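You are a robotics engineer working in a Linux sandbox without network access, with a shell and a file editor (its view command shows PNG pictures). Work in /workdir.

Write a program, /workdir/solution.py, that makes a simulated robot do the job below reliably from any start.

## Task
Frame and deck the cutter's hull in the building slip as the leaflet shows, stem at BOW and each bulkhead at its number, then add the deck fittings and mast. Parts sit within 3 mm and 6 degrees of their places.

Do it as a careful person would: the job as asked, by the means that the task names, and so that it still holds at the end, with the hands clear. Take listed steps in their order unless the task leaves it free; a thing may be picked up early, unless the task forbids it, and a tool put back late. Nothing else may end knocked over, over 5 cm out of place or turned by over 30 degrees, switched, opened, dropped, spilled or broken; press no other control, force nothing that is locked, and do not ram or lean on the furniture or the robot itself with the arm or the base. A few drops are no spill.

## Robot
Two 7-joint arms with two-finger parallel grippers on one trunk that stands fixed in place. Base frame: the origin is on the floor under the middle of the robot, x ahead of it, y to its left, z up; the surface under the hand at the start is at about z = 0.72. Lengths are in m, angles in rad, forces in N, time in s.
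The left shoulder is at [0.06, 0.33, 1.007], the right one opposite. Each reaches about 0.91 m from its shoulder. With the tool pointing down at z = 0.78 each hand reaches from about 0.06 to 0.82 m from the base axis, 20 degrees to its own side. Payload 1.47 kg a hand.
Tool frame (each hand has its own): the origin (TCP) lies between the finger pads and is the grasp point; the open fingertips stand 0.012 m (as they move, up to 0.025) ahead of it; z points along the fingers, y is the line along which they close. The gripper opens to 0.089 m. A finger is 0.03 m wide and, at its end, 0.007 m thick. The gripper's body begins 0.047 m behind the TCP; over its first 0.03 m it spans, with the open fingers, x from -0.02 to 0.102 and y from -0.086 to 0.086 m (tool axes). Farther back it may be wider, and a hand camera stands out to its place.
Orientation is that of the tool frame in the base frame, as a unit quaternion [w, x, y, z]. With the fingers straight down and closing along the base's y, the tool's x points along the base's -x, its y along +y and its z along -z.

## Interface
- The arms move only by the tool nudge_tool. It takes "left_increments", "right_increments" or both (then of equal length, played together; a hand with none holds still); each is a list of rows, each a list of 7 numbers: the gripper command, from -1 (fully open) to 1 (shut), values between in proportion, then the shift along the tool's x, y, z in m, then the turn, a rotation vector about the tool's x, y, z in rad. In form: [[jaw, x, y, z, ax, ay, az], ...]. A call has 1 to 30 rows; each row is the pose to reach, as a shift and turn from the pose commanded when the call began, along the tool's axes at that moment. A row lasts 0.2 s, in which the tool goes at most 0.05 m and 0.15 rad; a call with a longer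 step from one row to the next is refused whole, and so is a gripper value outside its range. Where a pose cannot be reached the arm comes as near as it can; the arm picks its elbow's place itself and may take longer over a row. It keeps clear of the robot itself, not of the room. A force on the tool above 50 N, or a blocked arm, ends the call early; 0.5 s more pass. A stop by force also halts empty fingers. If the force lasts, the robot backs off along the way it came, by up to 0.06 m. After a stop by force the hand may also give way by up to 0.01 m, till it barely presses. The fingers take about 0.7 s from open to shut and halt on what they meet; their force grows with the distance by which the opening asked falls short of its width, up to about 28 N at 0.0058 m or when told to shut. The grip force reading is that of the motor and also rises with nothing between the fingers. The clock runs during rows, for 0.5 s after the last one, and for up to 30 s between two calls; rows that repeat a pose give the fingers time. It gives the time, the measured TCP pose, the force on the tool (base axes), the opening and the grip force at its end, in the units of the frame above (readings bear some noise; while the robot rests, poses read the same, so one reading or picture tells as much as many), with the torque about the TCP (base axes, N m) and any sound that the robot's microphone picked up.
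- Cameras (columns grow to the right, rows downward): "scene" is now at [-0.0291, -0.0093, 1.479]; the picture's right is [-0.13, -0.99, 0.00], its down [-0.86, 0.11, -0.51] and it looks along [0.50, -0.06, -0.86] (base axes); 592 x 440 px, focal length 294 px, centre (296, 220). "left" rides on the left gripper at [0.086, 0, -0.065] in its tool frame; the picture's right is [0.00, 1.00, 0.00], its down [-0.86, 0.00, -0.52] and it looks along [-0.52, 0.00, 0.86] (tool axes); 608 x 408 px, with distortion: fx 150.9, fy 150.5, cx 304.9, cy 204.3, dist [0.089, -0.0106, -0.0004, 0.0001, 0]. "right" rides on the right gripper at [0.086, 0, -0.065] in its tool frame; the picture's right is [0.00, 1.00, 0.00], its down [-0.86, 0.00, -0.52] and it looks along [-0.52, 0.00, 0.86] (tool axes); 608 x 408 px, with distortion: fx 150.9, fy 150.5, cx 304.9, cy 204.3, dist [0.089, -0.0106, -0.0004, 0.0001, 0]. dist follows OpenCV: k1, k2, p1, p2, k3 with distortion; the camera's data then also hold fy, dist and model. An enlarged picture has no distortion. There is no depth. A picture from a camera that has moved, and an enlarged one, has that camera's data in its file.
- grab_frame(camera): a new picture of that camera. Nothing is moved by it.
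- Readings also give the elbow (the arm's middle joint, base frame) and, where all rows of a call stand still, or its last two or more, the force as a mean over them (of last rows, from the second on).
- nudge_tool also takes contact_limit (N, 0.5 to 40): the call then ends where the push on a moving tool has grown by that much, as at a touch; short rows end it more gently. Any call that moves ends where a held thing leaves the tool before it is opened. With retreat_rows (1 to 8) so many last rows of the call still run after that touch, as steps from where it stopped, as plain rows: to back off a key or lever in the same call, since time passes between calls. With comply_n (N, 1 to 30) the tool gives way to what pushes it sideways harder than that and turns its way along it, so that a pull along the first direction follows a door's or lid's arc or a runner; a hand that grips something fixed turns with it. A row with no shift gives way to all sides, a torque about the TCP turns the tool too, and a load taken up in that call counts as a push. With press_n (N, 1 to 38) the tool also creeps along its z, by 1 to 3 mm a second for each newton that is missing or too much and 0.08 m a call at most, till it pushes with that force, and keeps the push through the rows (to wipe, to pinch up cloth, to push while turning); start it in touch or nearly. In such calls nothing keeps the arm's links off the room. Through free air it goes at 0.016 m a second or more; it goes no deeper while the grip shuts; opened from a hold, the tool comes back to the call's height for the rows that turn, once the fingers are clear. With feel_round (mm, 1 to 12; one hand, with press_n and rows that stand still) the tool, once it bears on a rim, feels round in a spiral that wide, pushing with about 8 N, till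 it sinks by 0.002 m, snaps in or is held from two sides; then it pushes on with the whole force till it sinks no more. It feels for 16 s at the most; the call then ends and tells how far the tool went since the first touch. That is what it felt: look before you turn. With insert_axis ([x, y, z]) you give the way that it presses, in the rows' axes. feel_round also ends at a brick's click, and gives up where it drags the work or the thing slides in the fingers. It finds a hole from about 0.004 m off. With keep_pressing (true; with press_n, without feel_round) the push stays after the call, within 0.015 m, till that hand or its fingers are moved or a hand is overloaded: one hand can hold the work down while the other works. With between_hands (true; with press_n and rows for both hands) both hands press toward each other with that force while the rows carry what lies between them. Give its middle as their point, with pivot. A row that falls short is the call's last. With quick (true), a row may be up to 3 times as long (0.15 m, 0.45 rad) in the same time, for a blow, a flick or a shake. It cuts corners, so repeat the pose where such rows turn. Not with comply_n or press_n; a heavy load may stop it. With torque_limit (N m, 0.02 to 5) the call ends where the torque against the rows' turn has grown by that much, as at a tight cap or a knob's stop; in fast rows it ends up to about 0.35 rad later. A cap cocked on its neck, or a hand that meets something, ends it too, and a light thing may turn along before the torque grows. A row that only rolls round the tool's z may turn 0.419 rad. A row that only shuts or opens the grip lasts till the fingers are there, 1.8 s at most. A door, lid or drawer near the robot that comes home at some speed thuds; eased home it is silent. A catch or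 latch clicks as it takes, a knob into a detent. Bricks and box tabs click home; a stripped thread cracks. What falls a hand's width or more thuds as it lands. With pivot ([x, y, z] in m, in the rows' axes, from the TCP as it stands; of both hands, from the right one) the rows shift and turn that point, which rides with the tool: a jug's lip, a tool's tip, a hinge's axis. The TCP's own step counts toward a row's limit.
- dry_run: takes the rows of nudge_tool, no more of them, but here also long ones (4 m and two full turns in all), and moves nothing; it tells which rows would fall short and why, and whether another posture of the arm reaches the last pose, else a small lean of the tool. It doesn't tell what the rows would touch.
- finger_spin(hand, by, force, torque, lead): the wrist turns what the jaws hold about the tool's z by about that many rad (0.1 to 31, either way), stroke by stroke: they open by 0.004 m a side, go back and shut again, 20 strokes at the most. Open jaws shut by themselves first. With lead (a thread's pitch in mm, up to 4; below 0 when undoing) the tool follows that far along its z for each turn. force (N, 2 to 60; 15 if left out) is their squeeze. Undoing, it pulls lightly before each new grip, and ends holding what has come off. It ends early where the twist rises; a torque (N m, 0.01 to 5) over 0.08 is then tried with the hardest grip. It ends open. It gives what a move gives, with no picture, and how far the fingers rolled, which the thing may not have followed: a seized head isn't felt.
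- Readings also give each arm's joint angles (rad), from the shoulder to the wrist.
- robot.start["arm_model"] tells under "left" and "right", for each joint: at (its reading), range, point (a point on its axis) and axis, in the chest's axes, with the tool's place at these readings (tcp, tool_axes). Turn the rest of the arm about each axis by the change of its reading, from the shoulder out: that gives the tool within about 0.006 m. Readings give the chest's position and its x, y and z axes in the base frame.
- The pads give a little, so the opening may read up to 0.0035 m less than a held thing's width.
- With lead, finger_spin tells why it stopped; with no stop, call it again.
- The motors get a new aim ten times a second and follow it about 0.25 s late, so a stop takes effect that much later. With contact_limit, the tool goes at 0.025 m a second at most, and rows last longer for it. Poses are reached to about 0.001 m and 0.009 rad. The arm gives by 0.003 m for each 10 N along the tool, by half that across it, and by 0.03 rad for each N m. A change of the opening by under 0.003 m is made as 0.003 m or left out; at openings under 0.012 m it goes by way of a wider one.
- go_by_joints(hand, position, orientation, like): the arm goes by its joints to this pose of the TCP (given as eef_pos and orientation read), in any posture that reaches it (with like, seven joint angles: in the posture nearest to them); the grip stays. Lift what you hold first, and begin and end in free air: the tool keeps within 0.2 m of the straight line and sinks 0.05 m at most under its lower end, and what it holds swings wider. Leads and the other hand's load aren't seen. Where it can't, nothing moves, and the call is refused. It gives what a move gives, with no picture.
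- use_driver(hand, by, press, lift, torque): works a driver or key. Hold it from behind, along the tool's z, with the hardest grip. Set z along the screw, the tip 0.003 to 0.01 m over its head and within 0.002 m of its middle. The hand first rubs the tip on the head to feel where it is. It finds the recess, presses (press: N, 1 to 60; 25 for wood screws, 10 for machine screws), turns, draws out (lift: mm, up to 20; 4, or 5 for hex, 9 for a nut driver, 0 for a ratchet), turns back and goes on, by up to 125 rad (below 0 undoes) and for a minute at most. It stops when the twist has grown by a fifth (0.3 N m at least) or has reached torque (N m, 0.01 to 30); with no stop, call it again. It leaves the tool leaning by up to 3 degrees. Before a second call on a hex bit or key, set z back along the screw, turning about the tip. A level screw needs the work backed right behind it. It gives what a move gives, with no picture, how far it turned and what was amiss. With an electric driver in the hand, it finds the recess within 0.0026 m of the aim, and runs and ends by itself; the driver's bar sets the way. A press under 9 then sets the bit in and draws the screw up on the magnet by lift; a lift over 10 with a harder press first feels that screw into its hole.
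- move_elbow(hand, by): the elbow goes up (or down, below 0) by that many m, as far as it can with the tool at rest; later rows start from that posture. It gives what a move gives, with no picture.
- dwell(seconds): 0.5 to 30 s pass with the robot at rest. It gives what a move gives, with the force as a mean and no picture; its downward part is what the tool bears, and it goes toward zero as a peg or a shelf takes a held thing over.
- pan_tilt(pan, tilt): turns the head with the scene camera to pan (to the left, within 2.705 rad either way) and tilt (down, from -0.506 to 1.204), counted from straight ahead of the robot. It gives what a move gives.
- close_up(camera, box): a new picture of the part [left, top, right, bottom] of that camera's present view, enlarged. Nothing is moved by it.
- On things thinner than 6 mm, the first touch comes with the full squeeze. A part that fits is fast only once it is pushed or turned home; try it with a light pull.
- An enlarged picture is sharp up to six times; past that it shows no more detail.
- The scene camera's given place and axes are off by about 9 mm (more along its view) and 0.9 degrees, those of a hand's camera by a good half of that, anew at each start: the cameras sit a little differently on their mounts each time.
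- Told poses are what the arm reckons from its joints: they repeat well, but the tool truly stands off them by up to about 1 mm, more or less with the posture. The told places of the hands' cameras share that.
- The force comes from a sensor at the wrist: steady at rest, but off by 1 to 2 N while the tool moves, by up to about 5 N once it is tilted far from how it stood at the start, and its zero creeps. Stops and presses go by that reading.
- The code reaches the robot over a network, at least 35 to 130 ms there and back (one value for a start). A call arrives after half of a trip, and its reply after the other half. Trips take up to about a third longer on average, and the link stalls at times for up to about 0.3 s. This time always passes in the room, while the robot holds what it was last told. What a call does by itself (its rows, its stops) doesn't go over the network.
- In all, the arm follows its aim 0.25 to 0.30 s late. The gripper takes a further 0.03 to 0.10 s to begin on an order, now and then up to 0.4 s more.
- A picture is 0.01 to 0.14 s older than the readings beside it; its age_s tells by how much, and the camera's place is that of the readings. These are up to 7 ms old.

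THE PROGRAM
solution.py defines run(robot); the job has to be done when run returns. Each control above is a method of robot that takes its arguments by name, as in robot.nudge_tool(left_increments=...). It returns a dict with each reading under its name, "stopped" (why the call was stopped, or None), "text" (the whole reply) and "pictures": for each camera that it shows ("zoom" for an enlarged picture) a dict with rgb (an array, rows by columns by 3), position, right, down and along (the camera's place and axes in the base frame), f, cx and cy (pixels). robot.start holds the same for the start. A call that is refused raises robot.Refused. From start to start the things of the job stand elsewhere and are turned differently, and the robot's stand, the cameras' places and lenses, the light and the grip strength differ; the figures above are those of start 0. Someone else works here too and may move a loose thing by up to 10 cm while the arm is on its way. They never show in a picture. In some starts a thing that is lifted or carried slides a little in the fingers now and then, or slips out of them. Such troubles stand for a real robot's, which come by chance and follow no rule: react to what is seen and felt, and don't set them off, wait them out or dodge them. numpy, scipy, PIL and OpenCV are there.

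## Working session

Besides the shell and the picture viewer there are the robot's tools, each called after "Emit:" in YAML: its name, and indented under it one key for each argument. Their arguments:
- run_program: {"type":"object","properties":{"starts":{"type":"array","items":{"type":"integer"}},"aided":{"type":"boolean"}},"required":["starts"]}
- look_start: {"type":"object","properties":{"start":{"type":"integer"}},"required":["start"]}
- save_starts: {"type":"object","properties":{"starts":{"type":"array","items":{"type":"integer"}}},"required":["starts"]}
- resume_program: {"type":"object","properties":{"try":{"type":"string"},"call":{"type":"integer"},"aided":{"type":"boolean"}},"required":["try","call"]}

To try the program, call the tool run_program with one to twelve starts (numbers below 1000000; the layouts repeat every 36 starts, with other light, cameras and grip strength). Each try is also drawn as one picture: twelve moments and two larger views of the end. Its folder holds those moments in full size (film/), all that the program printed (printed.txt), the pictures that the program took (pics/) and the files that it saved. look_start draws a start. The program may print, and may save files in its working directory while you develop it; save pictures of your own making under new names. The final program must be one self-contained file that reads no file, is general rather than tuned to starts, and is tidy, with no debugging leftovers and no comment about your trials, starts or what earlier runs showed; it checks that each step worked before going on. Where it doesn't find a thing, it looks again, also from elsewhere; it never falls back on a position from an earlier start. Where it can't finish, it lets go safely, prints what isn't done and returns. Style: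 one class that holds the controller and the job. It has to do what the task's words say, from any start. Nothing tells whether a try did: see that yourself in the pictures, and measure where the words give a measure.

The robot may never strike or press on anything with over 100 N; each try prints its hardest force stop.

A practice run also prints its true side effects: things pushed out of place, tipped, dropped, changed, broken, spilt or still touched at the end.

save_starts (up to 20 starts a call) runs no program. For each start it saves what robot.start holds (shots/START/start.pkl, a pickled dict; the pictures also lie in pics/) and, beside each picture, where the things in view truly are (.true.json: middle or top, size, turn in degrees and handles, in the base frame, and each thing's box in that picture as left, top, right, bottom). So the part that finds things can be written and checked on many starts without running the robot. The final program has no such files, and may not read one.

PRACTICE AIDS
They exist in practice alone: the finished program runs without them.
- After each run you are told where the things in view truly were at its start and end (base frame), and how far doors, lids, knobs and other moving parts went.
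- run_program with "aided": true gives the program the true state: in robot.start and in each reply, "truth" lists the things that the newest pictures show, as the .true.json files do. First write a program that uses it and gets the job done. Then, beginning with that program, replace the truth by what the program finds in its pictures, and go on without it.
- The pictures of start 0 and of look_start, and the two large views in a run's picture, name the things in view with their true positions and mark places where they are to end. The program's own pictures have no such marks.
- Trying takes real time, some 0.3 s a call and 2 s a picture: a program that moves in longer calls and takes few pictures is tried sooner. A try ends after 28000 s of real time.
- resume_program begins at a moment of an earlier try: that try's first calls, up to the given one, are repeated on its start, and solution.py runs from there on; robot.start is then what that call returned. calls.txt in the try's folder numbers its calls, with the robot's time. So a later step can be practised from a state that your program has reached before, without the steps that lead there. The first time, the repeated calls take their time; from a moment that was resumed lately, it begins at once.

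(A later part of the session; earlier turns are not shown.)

```bash
cd /workdir; ls; ls runs | tail -30; wc -l src/*.py solution.py; cat mk.sh
```

```text
dev
mk.sh
mont.py
pics
runs
shots
solution.py
src
start0
tab.py
027_start2
027_start35
027_start4
027_start5
027_start6
027_start7
028_start53
028_start54
028_start55
028_start56
028_start57
028_start58
028_start60
028_start61
028_start63
028_start64
028_start66
028_start67
029_start1
029_start10
029_start11
029_start13
029_start14
029_start16
029_start2
029_start33
029_start34
029_start4
029_start6
029_start7
   227 src/a_geom.py
   497 src/b_kit.py
   213 src/c_vision.py
   260 src/c_with_scan.py
   215 src/d_arm.py
   235 src/e_job.py
   140 src/f_plan.py
   290 src/g_hand.py
  2077 solution.py
  4154 total
#!/bin/bash
cd /workdir; cat src/[a-z]_*.py "$@" > solution.py; python3 -c "import ast;ast.parse(open('solution.py').read())"
```

```bash
cd /workdir; cat dev/mock.py
```

```text
# kinematic mock: no pictures; checks logic, clearances and route choices
import sys,glob,pickle,time,os
exec(''.join(open(f).read() for f in sorted(glob.glob('/workdir/src/[a-z]_*.py'))))
np.set_printoptions(suppress=True,linewidth=200,precision=4,legacy='1.25')
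def vs(T):
    v = to_vector(T); return '[%.0f %.0f %.0f | %.0f %.0f %.0f]' % (*(v[:3] * 1000), *np.degrees(v[3:]))
class Fake:
    class Refused(Exception): pass
    def __init__(s,aim):
        s.T=dict(aim); s.w={h:OPEN for h in aim}; s.t=0; s.n=0; s.start=s.read(); s.owner=None
    def read(s):
        d=dict(time=s.t,stopped=None,text='every row is in reach')
        for h,T in s.T.items():
            x,y,z,w=Rotation.from_matrix(T[:3,:3]).as_quat()
            d.update({h+'_eef_pos':T[:3,3].copy(),h+'_orientation':[w,x,y,z],h+'_gripper_width':s.w[h],h+'_contact_force':[0,0,0],h+'_joint angles':[0]*7})
        return d
    def grab_frame(s,camera): return dict(pictures={camera:None})
    def nudge_tool(s,**k):
        s.n+=1
        for h in SHOULDERS:
            rows=k.get(h+'_increments')
            if rows:
                assert 1<=len(rows)<=30
                T0=s.T[h]; last=T0
                for r in rows:
                    T=T0@from_vector(r[1:]); d,a=gap(last,T); assert d<=.0501 and a<=.1501,(d,a); last=T; s.T[h]=T
                    w=(1-r[0])/2*OPEN; s.w[h]=max(w,s.owner.closing.get(h,0)) if w>0 and abs(w+.007-s.owner.closing.get(h,0))<1e-5 else w if w>0 else s.owner.closing[h]
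                    s.owner.audit(h)
                s.t+=.2*len(rows)+.5
        return s.read()
    def dry_run(s,**k): return s.read()
    def go_by_joints(s,hand,position,orientation,like):
        w,x,y,z=orientation; s.T[hand]=pose(position,Rotation.from_quat([x,y,z,w]).as_matrix()); return s.read()
class Mock(Shipwright):
    verbose=True
    def __init__(s,file):
        d=pickle.load(open(file,'rb')); r=Fake(d['aim']); Shipwright.__init__(s,r); r.owner=s; s.closing={}
        for p in [s.slip,*s.parts]: vars(p).update(d['parts'][p.name])
        if 'racks' in d:
            first=pickle.load(open(min(glob.glob(os.path.dirname(file)+'/state*.pkl')),'rb'))['parts']; s.slip.sure=True
            for p in s.parts:
                T=first[p.name]['pose']
                if p.stand and T is not None: p.stood=pose((*T[:2,3],MAT))@turn(z=yaw_of(T))
        del d['parts']; vars(s).update(d); s.P={p.name:p for p in s.parts}; s.worst={}; s.cur=None; s._c=None
    def audit(s,h):
        r=s.robot; T=r.T[h]; w=r.w[h]
        fr=sys._getframe(); names=[]
        while fr: names.append(fr.f_code.co_name); fr=fr.f_back
        key='/'.join([n for n in names[::-1] if n in('park','take','hand_over','put','check','set_down','look_twice','seize','post_lookout','line_up','lower','release','travel','open_up','find','true_up','inspect')])
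        c=s.cloud(s.cur) if s.cur else s.cloud()
        o=OTHER[h]; vals=dict(env=room(T,w,c),hands=room(T,w,apply(r.T[o],hand_points(r.w[o]))),ease=ease(h,T),floor=lowest_of_hand(T,w)-MAT+.003)
        if s.load and s.load.hand!=h and 'seize' not in key: vals['load']=room(T,w,apply(s.load.part.pose,s.load.part.shape.skin[::3]))
        if not s.load and s.cur and 'seize' not in key and 'release' not in key: vals['own']=room(T,w,apply(s.cur.pose,s.cur.shape.skin[::3]))
        for k,v in vals.items():
            if v<(.0025 if k!='ease' else .005) and v<s.worst.get((key,h,k),1): s.worst[key,h,k]=v
    def picture(s,hand,points,margin=.006):
        T=s.tool(hand); return SimpleNamespace(tool=T,camera=T@MOUNT)
    def refit(s,part,views,doubt,guess=None,**more):
        return SimpleNamespace(pose=part.pose if guess is None else guess,share=.9,worst=.9,count=500,covariance=np.eye(6)*1e-8)
    def seize(s,part,hand,hold,*a):
        s.closing[hand]=hold.width; return Shipwright.seize(s,part,hand,hold,*a)
    def sight_base(s,part,views,guess,*a): return SimpleNamespace(pose=guess)
    def follow_slip(s): s.slip.sure=True
    def plan(s,part):
        t=time.process_time(); r=Shipwright.plan(s,part); grips,berth=r
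        print('  PLAN',*[h+' '+vs(o.pose) for h,o in grips],'leans %.0f %.0f'%tuple(180-np.degrees(tilt_of(T@g[1].pose)) for T,g in((part.pose,grips[0]),(part.base.pose@berth,grips[-1]))),'cpu %.1f'%(time.process_time()-t)); return r
    def meet(s, hand, hold):
        Shipwright.meet(s, hand, hold); T = s.load.part.pose; print('  MEET', vs(T), 'leans %.0f %.0f' % tuple(180 - np.degrees(tilt_of(T @ P)) for P in (inv(s.load.held), hold.pose)))
    def install(s,part):
        print('==',part.name,'tilt %.0f'%np.degrees(tilt_of(part.pose)) if part.pose is not None else None); s.cur=part; s.worst={}; t=s.robot.t
        Shipwright.install(s,part)
        for k,v in s.worst.items(): print('     tight',*k,'%.1f'%(v*1000))
        if not part.done: print('     NOT DONE')
if __name__=='__main__':
    m=Mock(sys.argv[1]); print({p.name:len(p.holds) for p in m.parts})
    for p in m.parts:
        if p.pose is not None and not p.done: m.install(p)
        elif p.pose is None: print('unknown',p.name)
    print(m.robot.n,m.robot.t)
```

```bash
cd /workdir; cat src/a_geom.py src/b_kit.py
```

```text
from contextlib import suppress
from functools import cache
from itertools import islice, product
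from types import SimpleNamespace

import cv2
import numpy as np
from scipy.optimize import least_squares
from scipy.spatial import KDTree
from scipy.spatial.distance import cdist
from scipy.spatial.transform import Rotation

MM = 0.001
DEG = np.pi / 180
UP = np.array([0.0, 0.0, 1.0])


# ---------------------------------------------------------------- poses

def pose(position=(0, 0, 0), rotation=None):
    T = np.eye(4)
    T[:3, 3] = position
    if rotation is not None:
        T[:3, :3] = rotation
    return T


def shift(x=0.0, y=0.0, z=0.0):
    return pose((x, y, z))


def turn(x=0.0, y=0.0, z=0.0):
    return pose(rotation=Rotation.from_rotvec([x, y, z]).as_matrix())


def from_vector(v):
    """The pose with shift v[:3] and rotation vector v[3:]."""
    return shift(*v[:3]) @ turn(*v[3:])


def to_vector(T):
    return np.r_[T[:3, 3], Rotation.from_matrix(T[:3, :3]).as_rotvec()]


def inv(T):
    return pose(-T[:3, :3].T @ T[:3, 3], T[:3, :3].T)


def apply(T, points):
    return np.asarray(points) @ T[:3, :3].T + T[:3, 3]


def adjoint(T):
    """Carries a small shift and turn from the axes of a pose into the axes that it is given in."""
    R = T[:3, :3]
    return np.block([[R, np.cross(T[:3, 3], R.T).T], [np.zeros((3, 3)), R]])


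def increments(start, path):
    """The shifts and turns from a pose to each pose of a path, counted on past half a turn."""
    rows = [np.zeros(6)]
    for T in path:
        row = to_vector(inv(start) @ T)
        if row[3:] @ rows[-1][3:] < -1:
            row[3:] -= 2 * np.pi * unit(row[3:])
        rows.append(row)
    return [row.tolist() for row in rows[1:]]


def unit(v):
    return v / np.maximum(np.linalg.norm(v, axis=-1, keepdims=True), 1e-12)


def yaw_of(T):
    return np.arctan2(T[1, 0] - T[0, 1], T[0, 0] + T[1, 1])


def tilt_of(T):
    return np.arccos(np.clip(T[2, 2], -1, 1))


def gap(A, B):
    """Distance and angle between two poses."""
    v = to_vector(inv(A) @ B)
    return np.linalg.norm(v[:3]), np.linalg.norm(v[3:])


def widened(points, margin):
    return np.r_[points - (margin, margin, 0), points + (margin, margin, 0)]


def distinct(poses, distance):
    """Those of some poses that are farther than a distance from all the ones before them."""
    kept = []
    for T in poses:
        if all(gap(T, other)[0] > distance for other in kept):
            kept.append(T)
    return kept


# ---------------------------------------------------------------- solid models (given in mm)

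PLANES = {"x": (1, 2, 0), "y": (0, 2, 1), "z": (0, 1, 2)}
CELL = 0.25
COLOURS = [None, "white", "pane", "ply", "red", "yellow"]


def rectangle(u0, u1, v0, v1):
    return [(u0, v0), (u1, v0), (u1, v1), (u0, v1)]


def circle(u, v, radius, corners=20):
    angles = np.arange(corners) * 2 * np.pi / corners
    return list(zip(u + radius * np.cos(angles), v + radius * np.sin(angles)))


def mirrored(half):
    """A whole outline from the half of it on the positive side of its first coordinate."""
    return list(half) + [(-u, v) for u, v in reversed(half) if u > 0]


def prism(axis, outline, low, high, colour=None, rim=None, holes=(), edges=("low", "high", "side"), flare=1.0):
    """An outline with holes, drawn out along an axis and wider by flare at the low end.
    Its sides have the colour rim, and only the edges named show as lines."""
    loops = []
    for k, loop in enumerate([outline, *holes]):
        loop = np.array(loop, float)
        area = np.sum(loop[:, 0] * np.roll(loop[:, 1], -1) - loop[:, 1] * np.roll(loop[:, 0], -1))
        loops.append(loop if (area > 0) == (k == 0) else loop[::-1])
    corner = np.r_[loops[0].min(0), low]
    far = np.r_[loops[0].max(0), high]
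    mask = np.zeros(np.ceil((far - corner)[1::-1] / CELL).astype(int) + 1, np.uint8)
    cv2.fillPoly(mask, [np.round((loop - corner[:2]) / CELL).astype(np.int32) for loop in loops], 1)
    mask = cv2.erode(mask, np.ones((3, 3)), borderValue=0)
    return SimpleNamespace(axes=np.eye(3)[list(PLANES[axis])], loops=loops, corner=corner, far=far,
                           mask=mask, colour=colour, rim=rim or colour, edges=edges, flare=flare)


def box(x0, x1, y0, y1, z0, z1, colour=None, **more):
    return prism("z", rectangle(x0, x1, y0, y1), z0, z1, colour, **more)


def prism_edges(solid):
    """Rows of: both ends, and the normal and breadth of the two faces that meet there."""
    rows = []
    low, high = solid.corner[2], solid.far[2]
    for loop in solid.loops:
        along = np.roll(loop, -1, 0) - loop
        length = np.linalg.norm(along, axis=1)
        normal = np.c_[unit(along)[:, ::-1] * (1, -1), np.zeros(len(loop))]
        for k, (a, b) in enumerate(zip(loop, loop + along)):
            foot = (*a * solid.flare, low)
            edges = {"low": [foot, (*b * solid.flare, low), -UP, normal[k], 50, high - low],
                     "high": [(*a, high), (*b, high), UP, normal[k], 50, high - low],
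                     "side": [foot, (*a, high), normal[k - 1], normal[k], length[k - 1], length[k]]}
            rows += [edges[name] for name in solid.edges]
    return [np.r_[(np.array(row[:4]) @ solid.axes).ravel(), row[4:]] for row in rows]


def prism_skin(solid):
    """Points about a millimetre apart all over a prism, and the index of the colour of each."""
    low, high = solid.corner[2], solid.far[2]
    face = np.argwhere(solid.mask[2::4, 2::4])[:, ::-1] + 0.5 + solid.corner[:2]
    rim = np.vstack([np.linspace(a, b, int(np.linalg.norm(b - a)) + 2)
                     for loop in solid.loops for a, b in zip(loop, np.roll(loop, -1, 0))])
    layers = [(face, low, solid.colour), (face, high, solid.colour)]
    layers += [(rim, level, solid.rim) for level in np.linspace(low + 0.6, high - 0.6, int(high - low) + 1)]
    return np.vstack([np.c_[np.c_[flat, np.full(len(flat), level)] @ solid.axes * MM,
                            np.full(len(flat), COLOURS.index(colour) - 1)] for flat, level, colour in layers])


def model(solids, marks=()):
    """A part made of prisms and of printed patches, each given as (corners, normal, colour)."""
    rows = [row for solid in solids for row in prism_edges(solid)]
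    skin = np.vstack([prism_skin(solid) for solid in solids])
    for corners, normal, colour in marks:
        rows += [np.r_[a, b, normal, normal, 50, 50] for a, b in zip(corners, np.roll(corners, -1, 0))]
        within = np.abs(skin[:, :3] / MM - corners.mean(0)) < np.ptp(corners, axis=0) / 2 + (1, 3, 1.5)
        skin[within.all(1), 3] = COLOURS.index(colour) - 1
    rows = np.array(rows)
    length = np.linalg.norm(rows[:, 3:6] - rows[:, :3], axis=1)
    count = np.where(length < 0.6, 0, np.ceil(np.minimum(length / 1.5, 2.2 * np.sqrt(length)))).astype(int)
    edge = np.repeat(np.arange(len(rows)), count)
    fraction = np.concatenate([(np.arange(n) + 0.75) / (n + 0.5) for n in count])
    start, end = rows[edge, :3], rows[edge, 3:6]
    normals = rows[edge, 6:12].reshape(-1, 2, 3)
    bend = np.sum(normals[:, 0] * normals[:, 1], 1)
    points = (start + (end - start) * fraction[:, None]) * MM
    corners = np.vstack([np.c_[s.loops[0], np.full(len(s.loops[0]), w)] @ s.axes
                         for s in solids for w in (s.corner[2], s.far[2])]) * MM
    return SimpleNamespace(solids=solids, marks=marks, points=points, tangents=unit(end - start),
                           normals=normals, breadths=rows[edge, 12:] * MM, corners=corners,
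                           rounded=(bend > 0.85) & (bend < 0.99999), rows=rows, edge=edge, fraction=fraction,
                           skin=skin[:, :3], hues=skin[:, 3].astype(int), signatures=None)


def joined(members):
    """The edges of several models as one, each given with its shift."""
    solids = [SimpleNamespace(**{**vars(solid), "corner": solid.corner + step, "far": solid.far + step})
              for shape, offset in members for solid in shape.solids for step in [solid.axes @ offset / MM]]
    shifted = {name: np.vstack([getattr(shape, name) + offset for shape, offset in members])
               for name in ("points", "corners")}
    plain = {name: np.concatenate([getattr(shape, name) for shape, _ in members])
             for name in ("tangents", "normals", "breadths", "rounded")}
    return SimpleNamespace(solids=solids, **shifted, **plain)


def hidden(points, eye, bodies):
    """Which points lie in, or from the eye behind, one of the bodies, given as (model, pose)."""
    result = np.zeros(len(points), bool)
    steps = np.linspace(0.02, 0.98, 14)[:, None, None]
    for shape, T in bodies:
        local, local_eye = apply(inv(T), points) / MM, apply(inv(T), eye) / MM
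        for solid in shape.solids:
            start = local @ solid.axes.T
            ray = solid.axes @ local_eye - start
            ray[np.abs(ray) < 1e-9] = 1e-9
            inset = min(0.2, (solid.far[2] - solid.corner[2]) / 4)
            a, b = (solid.corner + inset - start) / ray, (solid.far - inset - start) / ray
            enter = np.maximum(np.minimum(a, b).max(1), 0)
            leave = np.minimum(np.maximum(a, b).min(1), 1)
            k = np.flatnonzero((enter < leave) & ~result)
            if len(k):
                t = enter[k, None] + steps * (leave - enter)[k, None]
                cell = np.round((start[k, :2] + t * ray[k, :2] - solid.corner[:2]) / CELL).astype(int)
                result[k] = solid.mask[cell[..., 1], cell[..., 0]].any(0)
    return result


# ---------------------------------------------------------------- the kit (mm; x to the bow, z up)

SLOTS = {number: 198.0 - 38 * number for number in range(1, 10)}
SECTIONS = {1: (62, 1.7), 2: (84, 2.03), 3: (100, 2.42), 4: (110, 2.89), 5: (114, 3.27),
            6: (106, 2.59), 7: (96, 2.08), 8: (88, 1.63), 9: (76, 1.38)}  # beam and fullness
TRANSOM_SLOT = -170.0
SHEER = 70.0
DECK = 75.0
MAST_AT = 65.0
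TABLE = 0.72
MAT = TABLE + 0.009
EASEL = np.array([(x, 185 + 105 * s, 290 * s - 25) for x in range(-200, 231, 6) for s in np.linspace(0, 1, 50)]) * MM


def slip_model():
    rail = [(2.75, 0), (17.9, 0), (17.9, 2), (7.05, 2), (7.05, 13.4), (4.25, 13.4), (2.75, 10.3)]
    solids = [box(-197, 213, -44.9, 44.9, -13.5, 0, "white"),
              prism("y", [(180.5, 0), (190, 0), (190, 9), (183, 9), (180.5, 5.8)], -7, 7),
              prism("y", [(-180.5, 0), (-188, 0), (-188, 13.2), (-183, 13.2), (-180.5, 10)], -7, 7)]
    for side in (1, -1):
        solids.append(prism("x", [(side * y, z) for y, z in rail], -175, 175))
        solids += [prism("z", circle(x, side * 13, 2.85, 12), 2, 3.4) for x in (-163, -49, 65, 141)]
    return model(solids)


def notch(middle, half, top, floor, chamfer):
    """The corners of a slot with a chamfered mouth, from its positive side to its negative one."""
    lip = top - np.sign(top - floor) * chamfer
    return [(middle + half + chamfer, top), (middle + half, lip), (middle + half, floor),
            (middle - half, floor), (middle - half, lip), (middle - half - chamfer, top)]


def keel_model():
    outline = [(-180, SHEER), (-180, 0), (180, 0), (180, 11), (190, 22.2), (202, 48.2), (206, 82), (197, 82),
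               (197, SHEER)]
    for x in [*SLOTS.values(), TRANSOM_SLOT]:
        outline += notch(x, 2.77, SHEER, 44, 1.2)
    step = rectangle(MAST_AT - 5.35, MAST_AT + 5.35, -5.35, 5.35)
    return model([prism("y", outline, -2.5, 2.5, "ply", "red"),
                  box(MAST_AT - 9, MAST_AT + 9, -9, 9, 36.2, SHEER, "red", holes=[step]),
                  *[prism("z", circle(x, 0, 2), SHEER, 78, edges=()) for x in (-158, -44, -19, 180)]])


def frame_model(beam, fullness, colour="ply", notched=True):
    """A bulkhead or the transom. Its origin is the middle of its top edge."""
    depths = np.array([54, 52, 49, 45, 40, 34, 27, 19, 10, 0])
    side = 8 + (beam / 2 - 8) * (1 - (depths / 54) ** fullness) ** 0.85
    half = [(0, -26), (2.85, -26), (2.85, -52.8), (4.05, -54), *zip(side, -depths)]
    half += notch(20, 3.3, 0, -10.1, 1) if notched else []
    return model([prism("x", mirrored(half), -2.5, 2.5, colour, "red")])


def deck_model(stations, holes, openings):
    """A deck from its half breadths, round holes and openings. Its origin is on the middle of its top."""
    middle = (stations[0][0] + stations[-1][0]) / 2
    outline = [(x - middle, y) for y, x in mirrored([(y, x) for x, y in stations])]
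    loops = [circle(x - middle, 0, radius, 16) for x, radius in holes]
    loops += [rectangle(x - middle - a, x - middle + a, -b, b) for x, a, b in openings]
    return model([prism("z", outline, -5, 0, "ply", "red", holes=loops)])


def aft_deck_model():
    return deck_model([(-173, 33), (-144, 38), (-106, 44), (-68, 48.3), (-30.3, 53)], [(-158, 2.25), (-44, 2.25)],
                      [(-120, 14.15, 13.15), (-72, 17.15, 16.15)])


def fore_deck_model():
    return deck_model([(-29.7, 53), (8, 57), (46, 55), (84, 50), (122, 42), (160, 31), (180, 19.2), (194.2, 6)],
                      [(-19, 2.25), (180, 2.25), (MAST_AT, 5.4)], [(14, 22.15, 19.15), (132, 8.15, 20.15)])


def block(half_length, half_breadth, low, high, colour=None):
    return box(-half_length, half_length, -half_breadth, half_breadth, low, high, colour)


def plug(half_length, half_breadth):
    """The chamfered foot of a fitting."""
    outline = rectangle(-half_length, half_length, -half_breadth, half_breadth)
    return [prism("z", outline, -3.7, 0, "ply"),
            prism("z", outline, -4.7, -3.7, "ply", flare=1 - 1 / np.array([half_length, half_breadth]))]


def windlass_model():
    return model([*plug(8, 20), block(10.9, 22.9, 0, 2.9, "red"),
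                  box(-4.9, 4.9, 17, 22.9, 2.9, 21.8, "red"), box(-4.9, 4.9, -22.9, -17, 2.9, 21.8, "red"),
                  prism("y", circle(0, 13, 6, 8), -17, 17, "red", edges=())])


def grating_model():
    holes = [np.c_[rectangle(x - 1.4, x + 1.4, y - 1.4, y + 1.4), np.full(4, 11.2)]
             for x in range(-18, 19, 6) for y in range(-15, 16, 6)]
    return model([*plug(22, 19), block(24.8, 21.8, 0, 9.6), block(23, 20, 9.6, 11.2, "yellow")],
                 [(corners, UP, "yellow") for corners in holes])


def companion_model():
    return model([*plug(17, 16), block(19.8, 18.75, 0, 17.2, "red"), block(20.85, 19.85, 17.2, 19.2, "red")])


def skylight_model():
    panes = [np.array(rectangle(x - 4.1, x + 4.1, side * 3, side * 13.4)) for x in (-10, 0, 10) for side in (1, -1)]
    return model([*plug(14, 13), prism("x", mirrored([(0, 17.15), (16, 11.05), (16, 0)]), -17, 17, "white")],
                 [(np.c_[pane, 17.2 - 0.381 * np.abs(pane[:, 1])],
                   unit(np.array([0, 0.381 * np.sign(pane[0, 1]), 1])), "pane") for pane in panes])


def stringer_model():
    return model([block(165, 3, -10, 0, "red")])


def mast_model():
    return model([prism("z", circle(0, 0, 5.03), 0, 88, "yellow", edges=["side"]),
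                  prism("z", circle(0, 0, 4.12), 88, 136.3, "yellow", edges=["side"], flare=1.22),
                  prism("z", circle(0, 0, 4.12), 136.3, 157.5)])
< truncated lines 344-435 >
..."What it costs an arm to hold its tool at a pose and up to a height over it."""
    lean = np.pi - tilt_of(T)
    slack = min(ease(hand, T), ease(hand, raised(T, rise)))
    if slack < 0:
        return np.inf
    return lean + 2 * lean ** 2 + 50 * max(0, 0.04 - slack) + 20 * crossing(hand, T) + 0.1 * abs(wrist_turn(hand, T))


def within_reach(hand, T):
    """A tool pose, shifted as far as an arm needs to get there."""
    T = shift(x=crossing(hand, T)) @ T
    outward = unit((T[:3, 3] - SHOULDERS[hand]) * (1, 1, 0))
    for _ in range(60):
        span = stretch(hand, T)
        if 0.17 < span < 0.625:
            break
        T = pose(0.01 * np.sign(0.4 - span) * outward) @ T
    return T


def parking(hand):
    return pointing_down((0.36, 1.4 * SHOULDERS[hand][1], 1.03), 0)


def raised(T, height):
    return shift(z=height) @ T


def backed_off(T, distance):
    """A tool pose moved upward in the plane of its pads."""
    return pose(distance * unit(UP - T[2, 1] * T[:3, 1])) @ T


def withdrawn(T, distance):
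    return T @ shift(z=-distance)


def lowest_of_hand(T, opening):
    return np.min(hand_points(opening, 2) @ T[2, :3]) + T[2, 3]


def room(T, opening, points, most=0.02):
    """How far the nearest of some points is from a hand, up to a most."""
    points = apply(inv(T), points[points @ T[:3, 2] < T[:3, 3] @ T[:3, 2] + fingertip(opening) + most])
    points[:, 1] = np.abs(points[:, 1])
    x, y, z = points[np.maximum(np.abs(points[:, 0]), points[:, 1]) < 0.11 + most].T
    return min(np.max([low[0] - x, x - high[0], low[1] - y, y - high[1], low[2] - z, z - high[2]], 0).min(initial=most)
               for low, high in hand_boxes(opening)[:8])


def way_in(T, opening, points):
    """How a hand gets to a pose among some points, from above or else along its fingers, and its room on the way."""
    for away in (backed_off, withdrawn):
        free = min(room(away(T, back), opening, points, 0.004) for back in (0, 0.015, 0.03))
        if free > 0.0003:
            return away, free
    return backed_off, 0


def roomy(T, cloud):
    """The nearest pose over a tool pose at which the fingers can open and shut freely."""
    while min(room(T, opening, cloud) for opening in (0, OPEN / 2, OPEN)) < 0.012:
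        T = raised(T, 0.01)
    return T


def line(hand, start, goal, step=0.04, twist=0.13):
    """Tool poses along a straight line; the wrist turns the way round that its range allows."""
    tilts = [unit(np.cross(T[:3, 2], UP)) * (np.pi - tilt_of(T)) for T in (start, goal)]
    turns = [wrist_turn(hand, T) for T in (start, goal)]
    if gap(start, goal)[1] < 0.3:
        turns[1] = turns[0] + wrap(turns[1] - turns[0])
    path, done, stride = [start], 0.0, 1 / (gap(start, goal)[0] // step + 1)
    while done < 0.99999:
        for s in np.minimum(done + stride * 0.85 ** np.arange(60), 1):
            T = pose((start + s * (goal - start))[:3, 3]) @ turn(*tilts[0] + s * (tilts[1] - tilts[0])) @ turn(x=np.pi)
            T = T @ turn(z=wrist_turn(hand, T) - turns[0] - s * (turns[1] - turns[0]))
            if gap(path[-1], T)[1] <= twist:
                break
        path, done = path + [T], s
    return path[1:]


# ---------------------------------------------------------------- the parts and how to hold them

def holds(centre, azimuth, width, gape, depths, leans=(0,), sides=(0,), cost=0.0, roll=0, firm=True):
    """Ways to hold a part at a point (mm), with the hand's camera toward an azimuth (degrees) or opposite, all
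    rolled about the part's x. The fingers come wider than the part by gape, and their tips go past the point
    by one of the depths. Only a firm hold will do to put the part in."""
    base, tip = pose(np.multiply(centre, MM)) @ turn(x=roll * DEG), fingertip(width * MM)
    return [SimpleNamespace(pose=T, tips=apply(T, [(0, half * width * MM, tip) for half in (-0.5, 0.5)]), firm=firm,
                            width=width * MM, opening=(width + gape) * MM, cost=cost + 0.4 * rank + 0.1 * abs(side))
            for flip, lean in product((0, 180), leans)
            for tool in [base @ pointing_down((0, 0, 0), (azimuth + flip) * DEG) @ turn(y=lean * DEG)]
            for (rank, depth), side in product(enumerate(depths), sides)
            for T in [tool @ shift(x=side * MM, z=depth * MM - tip)]]


def chords(outline, pad):
    """Where pads of a half length grip across an outline without squeezing it out: angle, middle and length."""
    rim = np.vstack([np.linspace(a, b, int(2 * np.linalg.norm(b - a)) + 2)
                     for a, b in zip(outline, np.roll(outline, -1, 0))])
    for angle, offset in product(range(-75, 91, 15), range(-42, 43, 7)):
        axes = turn(z=angle * DEG)[:2, :2]
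        across, along = ((rim - rim.mean(0)) @ axes).T
        inner, outer = (np.abs(across - offset) < pad + margin for margin in (-2, 2))
        if inner.any():
            ends, length = (along[inner].min(), along[inner].max()), np.ptp(along[inner])
            one, other = (across[inner & (np.abs(along - end) < 0.3)] for end in ends)
            skew = np.abs(one[:, None] - other).min() / max(length, 1)
            if 30 < length < 79 and np.ptp(along[outer]) < length + 2.2 and skew < 0.3:
                yield angle, rim.mean(0) + axes @ (offset, np.mean(ends)), length


def rim_holds(shape):
    """Ways to pick up a frame that lies flat by its rim: with the whole pads, or leaning and with their corners."""
    ways = []
    for pad, leans in ((13, [0]), (4, [-20, 20, -40, 40])):
        for (angle, middle, length), lean in product(chords(shape.solids[0].loops[0], pad), leans):
            depths = (np.array([6, 1.5, 0.3]) - 3.5 * np.sin(abs(lean) * DEG)) / np.cos(lean * DEG)
            cost = 1 + min(abs(angle) / 30, 1) + abs(lean) / 40 + np.linalg.norm(middle - (0, -27)) / 12
            ways += holds((0, *middle), 0, length, 8, depths, (lean + 90, lean - 90), [12 * np.sign(lean)], cost,
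                          roll=90 + angle, firm=False)
    return ways


def wing_holds(shape):
    """Ways to pick up a frame by its faces from any side, with only an edge of the pads on it."""
    outline, ways = shape.solids[0].loops[0], []
    for roll, side, bite in product(range(0, 360, 15), (1, -1), (7, 13)):
        outward = side * turn(x=roll * DEG)[1:3, 1]
        middle = outline[np.argmax(outline @ outward)] + (15.5 - bite) * outward
        ways += holds((0, *middle), 90, 5, 9, (12, 3), cost=3.5 - bite / 10, roll=roll, firm=False)
    return ways


def go_together(one, other):
    """Whether two hands can have a part by two holds at once."""
    return all(room(withdrawn(a.pose, back), wide, apply(b.pose, hand_points(b.width, 7)), 0.003) > 0.0025
               and room(b.pose, b.width, apply(withdrawn(a.pose, back), hand_points(wide, 7)), 0.003) > 0.0025
               for back, open_ in ((0, True), (0, False), (0.015, True))
               for a, b in ((one, other), (other, one)) for wide in [a.opening if open_ else a.width])


def new_part(name, shape, place, base, ways, rest, entry=0, caught=0, lift=30, twins=2, kind=None, stand=()):
    """A part of the kit (mm). It goes to a place in the hull, on a base part. Rest is its height over the mat as it
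    comes, and lift how far to raise it from there. It goes in from entry above its place, and cannot miss any
    more from caught above it. It looks alike in so many twins about its z. Its stand is made of blocks, each
    given by its middle x, half length, half breadth and height."""
    blocks = [prism_skin(box(x - a, x + a, -b, b, 0, height - 2))[::5, :3] for x, a, b, height in stand]
    return SimpleNamespace(name=name, kind=kind or name, shape=shape, place=pose(np.multiply(place, MM)), base=base,
                           holds=[way for way in ways if room(way.pose, way.opening, shape.skin[::7], 0.001) > 0.0005],
                           rest=rest * MM, entry=entry * MM, caught=caught * MM, lift=lift * MM,
                           twins=[turn(z=2 * np.pi * k / twins) for k in range(twins)], stand=blocks,
                           pose=None, stood=None, sure=False, done=False, haunts=[], setbacks=[], drags=[], misses=0)


def keel_part(slip):
    ways = [way for x in (10, -35, 110) for way in holds((x, 0, 58), 0, 5, 20, (16,), (0, -15, 15), cost=abs(x) / 50)]
    ways += [way for x in (27, -87, 103, -127, 141)
             for way in holds((x, 0, 35), 0, SHEER, 10, (6, 1.5), (0, 180), cost=abs(x) / 50, roll=90)]
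    return new_part("keel", keel_model(), (0, 0, 0), slip, ways, rest=0, entry=20, caught=6, lift=40, twins=1,
                    stand=[(8, 100, 8, 12)])


def stem_holds():
    return holds((213, 0, 70), 0, 5, 20, (8,), (0, -15, 15, -30, 30))


def frame_parts(keel):
    ways = []
    for side in (1, -1):
        ways += holds((0, side * 26, -8), 90, 5, 11, (12, 6), (0, -15, 15, -30, 30, -45, 45, -90, 90))
        ways += holds((0, side * 31, -8), 90, 5, 11, (12,), (0, -15, 15, -30, 30), cost=1.0)
        ways += holds((0, side * 14, -36), 90, 5, 11, (10,), range(90, 271, 30), cost=1.0)
    frames = [(f"bulkhead {number}", frame_model(*SECTIONS[number]), x, 19) for number, x in SLOTS.items()]
    frames.append(("transom", frame_model(66, 1.15, "red", notched=False), TRANSOM_SLOT, 8))
    return [new_part(name, shape, (x, 0, SHEER), keel, ways + wing_holds(shape) + rim_holds(shape), rest=54, entry=60,
                     caught=20, lift=60, kind="frame", stand=[(0, spine, 2.5, 28), (0, 8, 14, 14)])
            for name, shape, x, spine in frames]


def stringer_parts(keel):
    ways = []
    for x in 19.5 + 38 * np.arange(-4, 4):
        ways += holds((x, 0, -3), 0, 6, 7, (3, 1.5), cost=abs(x) / 100)
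        ways += holds((x, 0, 0), 0, 6, 7, (3.5,), (-18, 18), (-3.5, 3.5), cost=abs(x) / 100)
        ways += holds((x, 0, -5), 0, 10, 9, (2, 0.8), (0, 180), cost=abs(x) / 100, roll=90)
    return [new_part(name, stringer_model(), (7.5, y, SHEER), keel, ways, rest=18, entry=15, caught=7, kind="stringer",
                     stand=[(100, 3, 8, 8), (-100, 3, 8, 8)])
            for name, y in (("port stringer", 20), ("starboard stringer", -20))]


def deck_parts(keel):
    """Decks are held by the strip between an opening and the edge."""
    decks = []
    for name, shape, x, strip, y, width, gape, bar in (
            ("aft deck", aft_deck_model(), -101.65, 29.65, 32.9, 33.5, 7, 44),
            ("fore deck", fore_deck_model(), 82.25, -68.25, 38.1, 37.85, 8, 76)):
        ways = [way for side in (1, -1) for way in holds((strip, side * y, -2), 0, width, gape, (2,))]
        ways += holds((0, 0, -2.5), 0, 5, 14, (-26,), (0, 180), cost=1.0, roll=90)
        decks.append(new_part(name, shape, (x, 0, DECK), keel, ways, rest=17, entry=14, caught=3, twins=1, kind="deck",
                              stand=[(bar, 3, 30, 12), (-bar, 3, 30, 12)]))
    return decks


def fitting_parts(aft, fore):
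    """Fittings are held by their sides or their ends, at one height from above and at another from below."""
    fittings = []
    for name, shape, x, deck, heights, breadth, length in (
            ("windlass", windlass_model(), 132, fore, (12, 8), 45.8, 21.8),
            ("grating", grating_model(), 14, fore, (11, 0), 43.6, 49.6),
            ("skylight", skylight_model(), -120, aft, (11, 1), 32, 34),
            ("companion", companion_model(), -72, aft, (15, 6), 39.7, 41.7)):
        ways = []
        for height, leans in zip(heights, (range(-90, 91, 15), range(105, 256, 15))):
            ways += holds((0, 0, height), 0, breadth, 14, (8, 5, 2), leans, (0, -8, 8))
            if name == "windlass":
                leans = [lean for lean in leans if abs(lean) >= 60]
            ways += holds((0, 0, height), 90, length, 14, (8, 5, 2), leans, (0, -8, 8), cost=0.3)
        if name == "windlass":
            ways += holds((0, 0, 12), 90, 13, 14, (8, 5), (0, -15, 15), cost=2.0)
        fittings.append(new_part(name, shape, (x, 0, DECK), deck, ways, rest=4.7, entry=10, caught=2.5, kind="fitting"))
    return fittings


def mast_part(fore):
    ways = [way for azimuth in range(0, 180, 45)
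            for way in holds((0, 0, 147), azimuth, 8.2, 16, (9,), (0, -15, 15, -30, 30))]
    for height, width in ((75, 10), (105, 9.7), (45, 10), (125, 9.2), (20, 10)):
        ways += holds((0, 0, height), 0, width, 14, (6, 2.8), (90, -90, 60, -60), cost=1.0 + abs(height - 75) / 50)
    return new_part("mast", mast_model(), (MAST_AT, 0, 41.7), fore, ways, rest=1.5, entry=42, caught=20, lift=35,
                    twins=8, stand=[(0, 13, 13, 22)])


def leaflet(slip):
    """The parts, in the steps in which they are to be fitted."""
    keel = keel_part(slip)
    frames, decks = frame_parts(keel), deck_parts(keel)
    return [[keel], frames[:-1], frames[-1:], stringer_parts(keel), decks, fitting_parts(*decks), [mast_part(decks[1])]]


def on_stand(part):
    return part.stood is not None and gap(raised(part.stood, part.rest), part.pose)[0] < 0.008


def attitudes(part):
    """The likeliest ways in which a part rests at first, each with the height of its origin over the mat."""
    ways = [(np.eye(4), part.rest)]
    if part.kind == "fitting":
        for attitude in (turn(x=20 * DEG), turn(y=100 * DEG), turn(x=90 * DEG)):
            ways.append((attitude, -apply(attitude, part.shape.corners)[:, 2].min() - 0.006))
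    return ways


def rolled(part, angle):
    """A turn of a part about its length."""
    middle = part.shape.corners[:, 2].min() / 2
    return shift(z=middle) @ turn(x=angle) @ shift(z=-middle)


def look_alikes(part):
    """Turns of a part after which it looks nearly, but not quite, the same."""
    return [np.eye(4)] + {"fitting": [turn(z=np.pi / 2)], "stringer": [rolled(part, np.pi / 2)],
                          "keel": [turn(z=np.pi)], "deck": [turn(z=np.pi)]}.get(part.kind, [])


def nearest_twin(part, T, like):
    """Of the poses in which a part looks the same, the one nearest to another. A leaning mast has its y level."""
    if part.kind == "mast" and tilt_of(T) > 0.2:
        return pose(T[:3, 3]) @ turn(z=np.arctan2(T[1, 2], T[0, 2])) @ turn(y=tilt_of(T))
    if part.kind in ("stringer", "deck") and T[2, 2] < 0:
        T = T @ rolled(part, np.pi)
    return min((T @ twin for twin in part.twins), key=lambda other: gap(other, like)[1])


def cheapest(costs, limit=30):
    """The indices of the costs under a limit, from the least on."""
    return [tuple(k) for k in np.argwhere(costs < limit)[np.argsort(costs[costs < limit], kind="stable")]]


def dithers():
    """Small steps to all sides, in widening rings."""
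    ring = np.array([(0, -1, 0), (0, 1, 0), (1, 0, 0), (-1, 0, 0), (1, -1, 0), (-1, 1, 0), (1, 1, 0), (-1, -1, 0)])
    return iter(np.r_[0.0008 * ring, 0.0016 * ring[:4]])


def sag(load):
    """How far an end of a held part may hang lower than it was last seen."""
    return 0.005 + 0.2 * np.abs(apply(load.held, load.part.shape.corners)[:, 0]).max()
```

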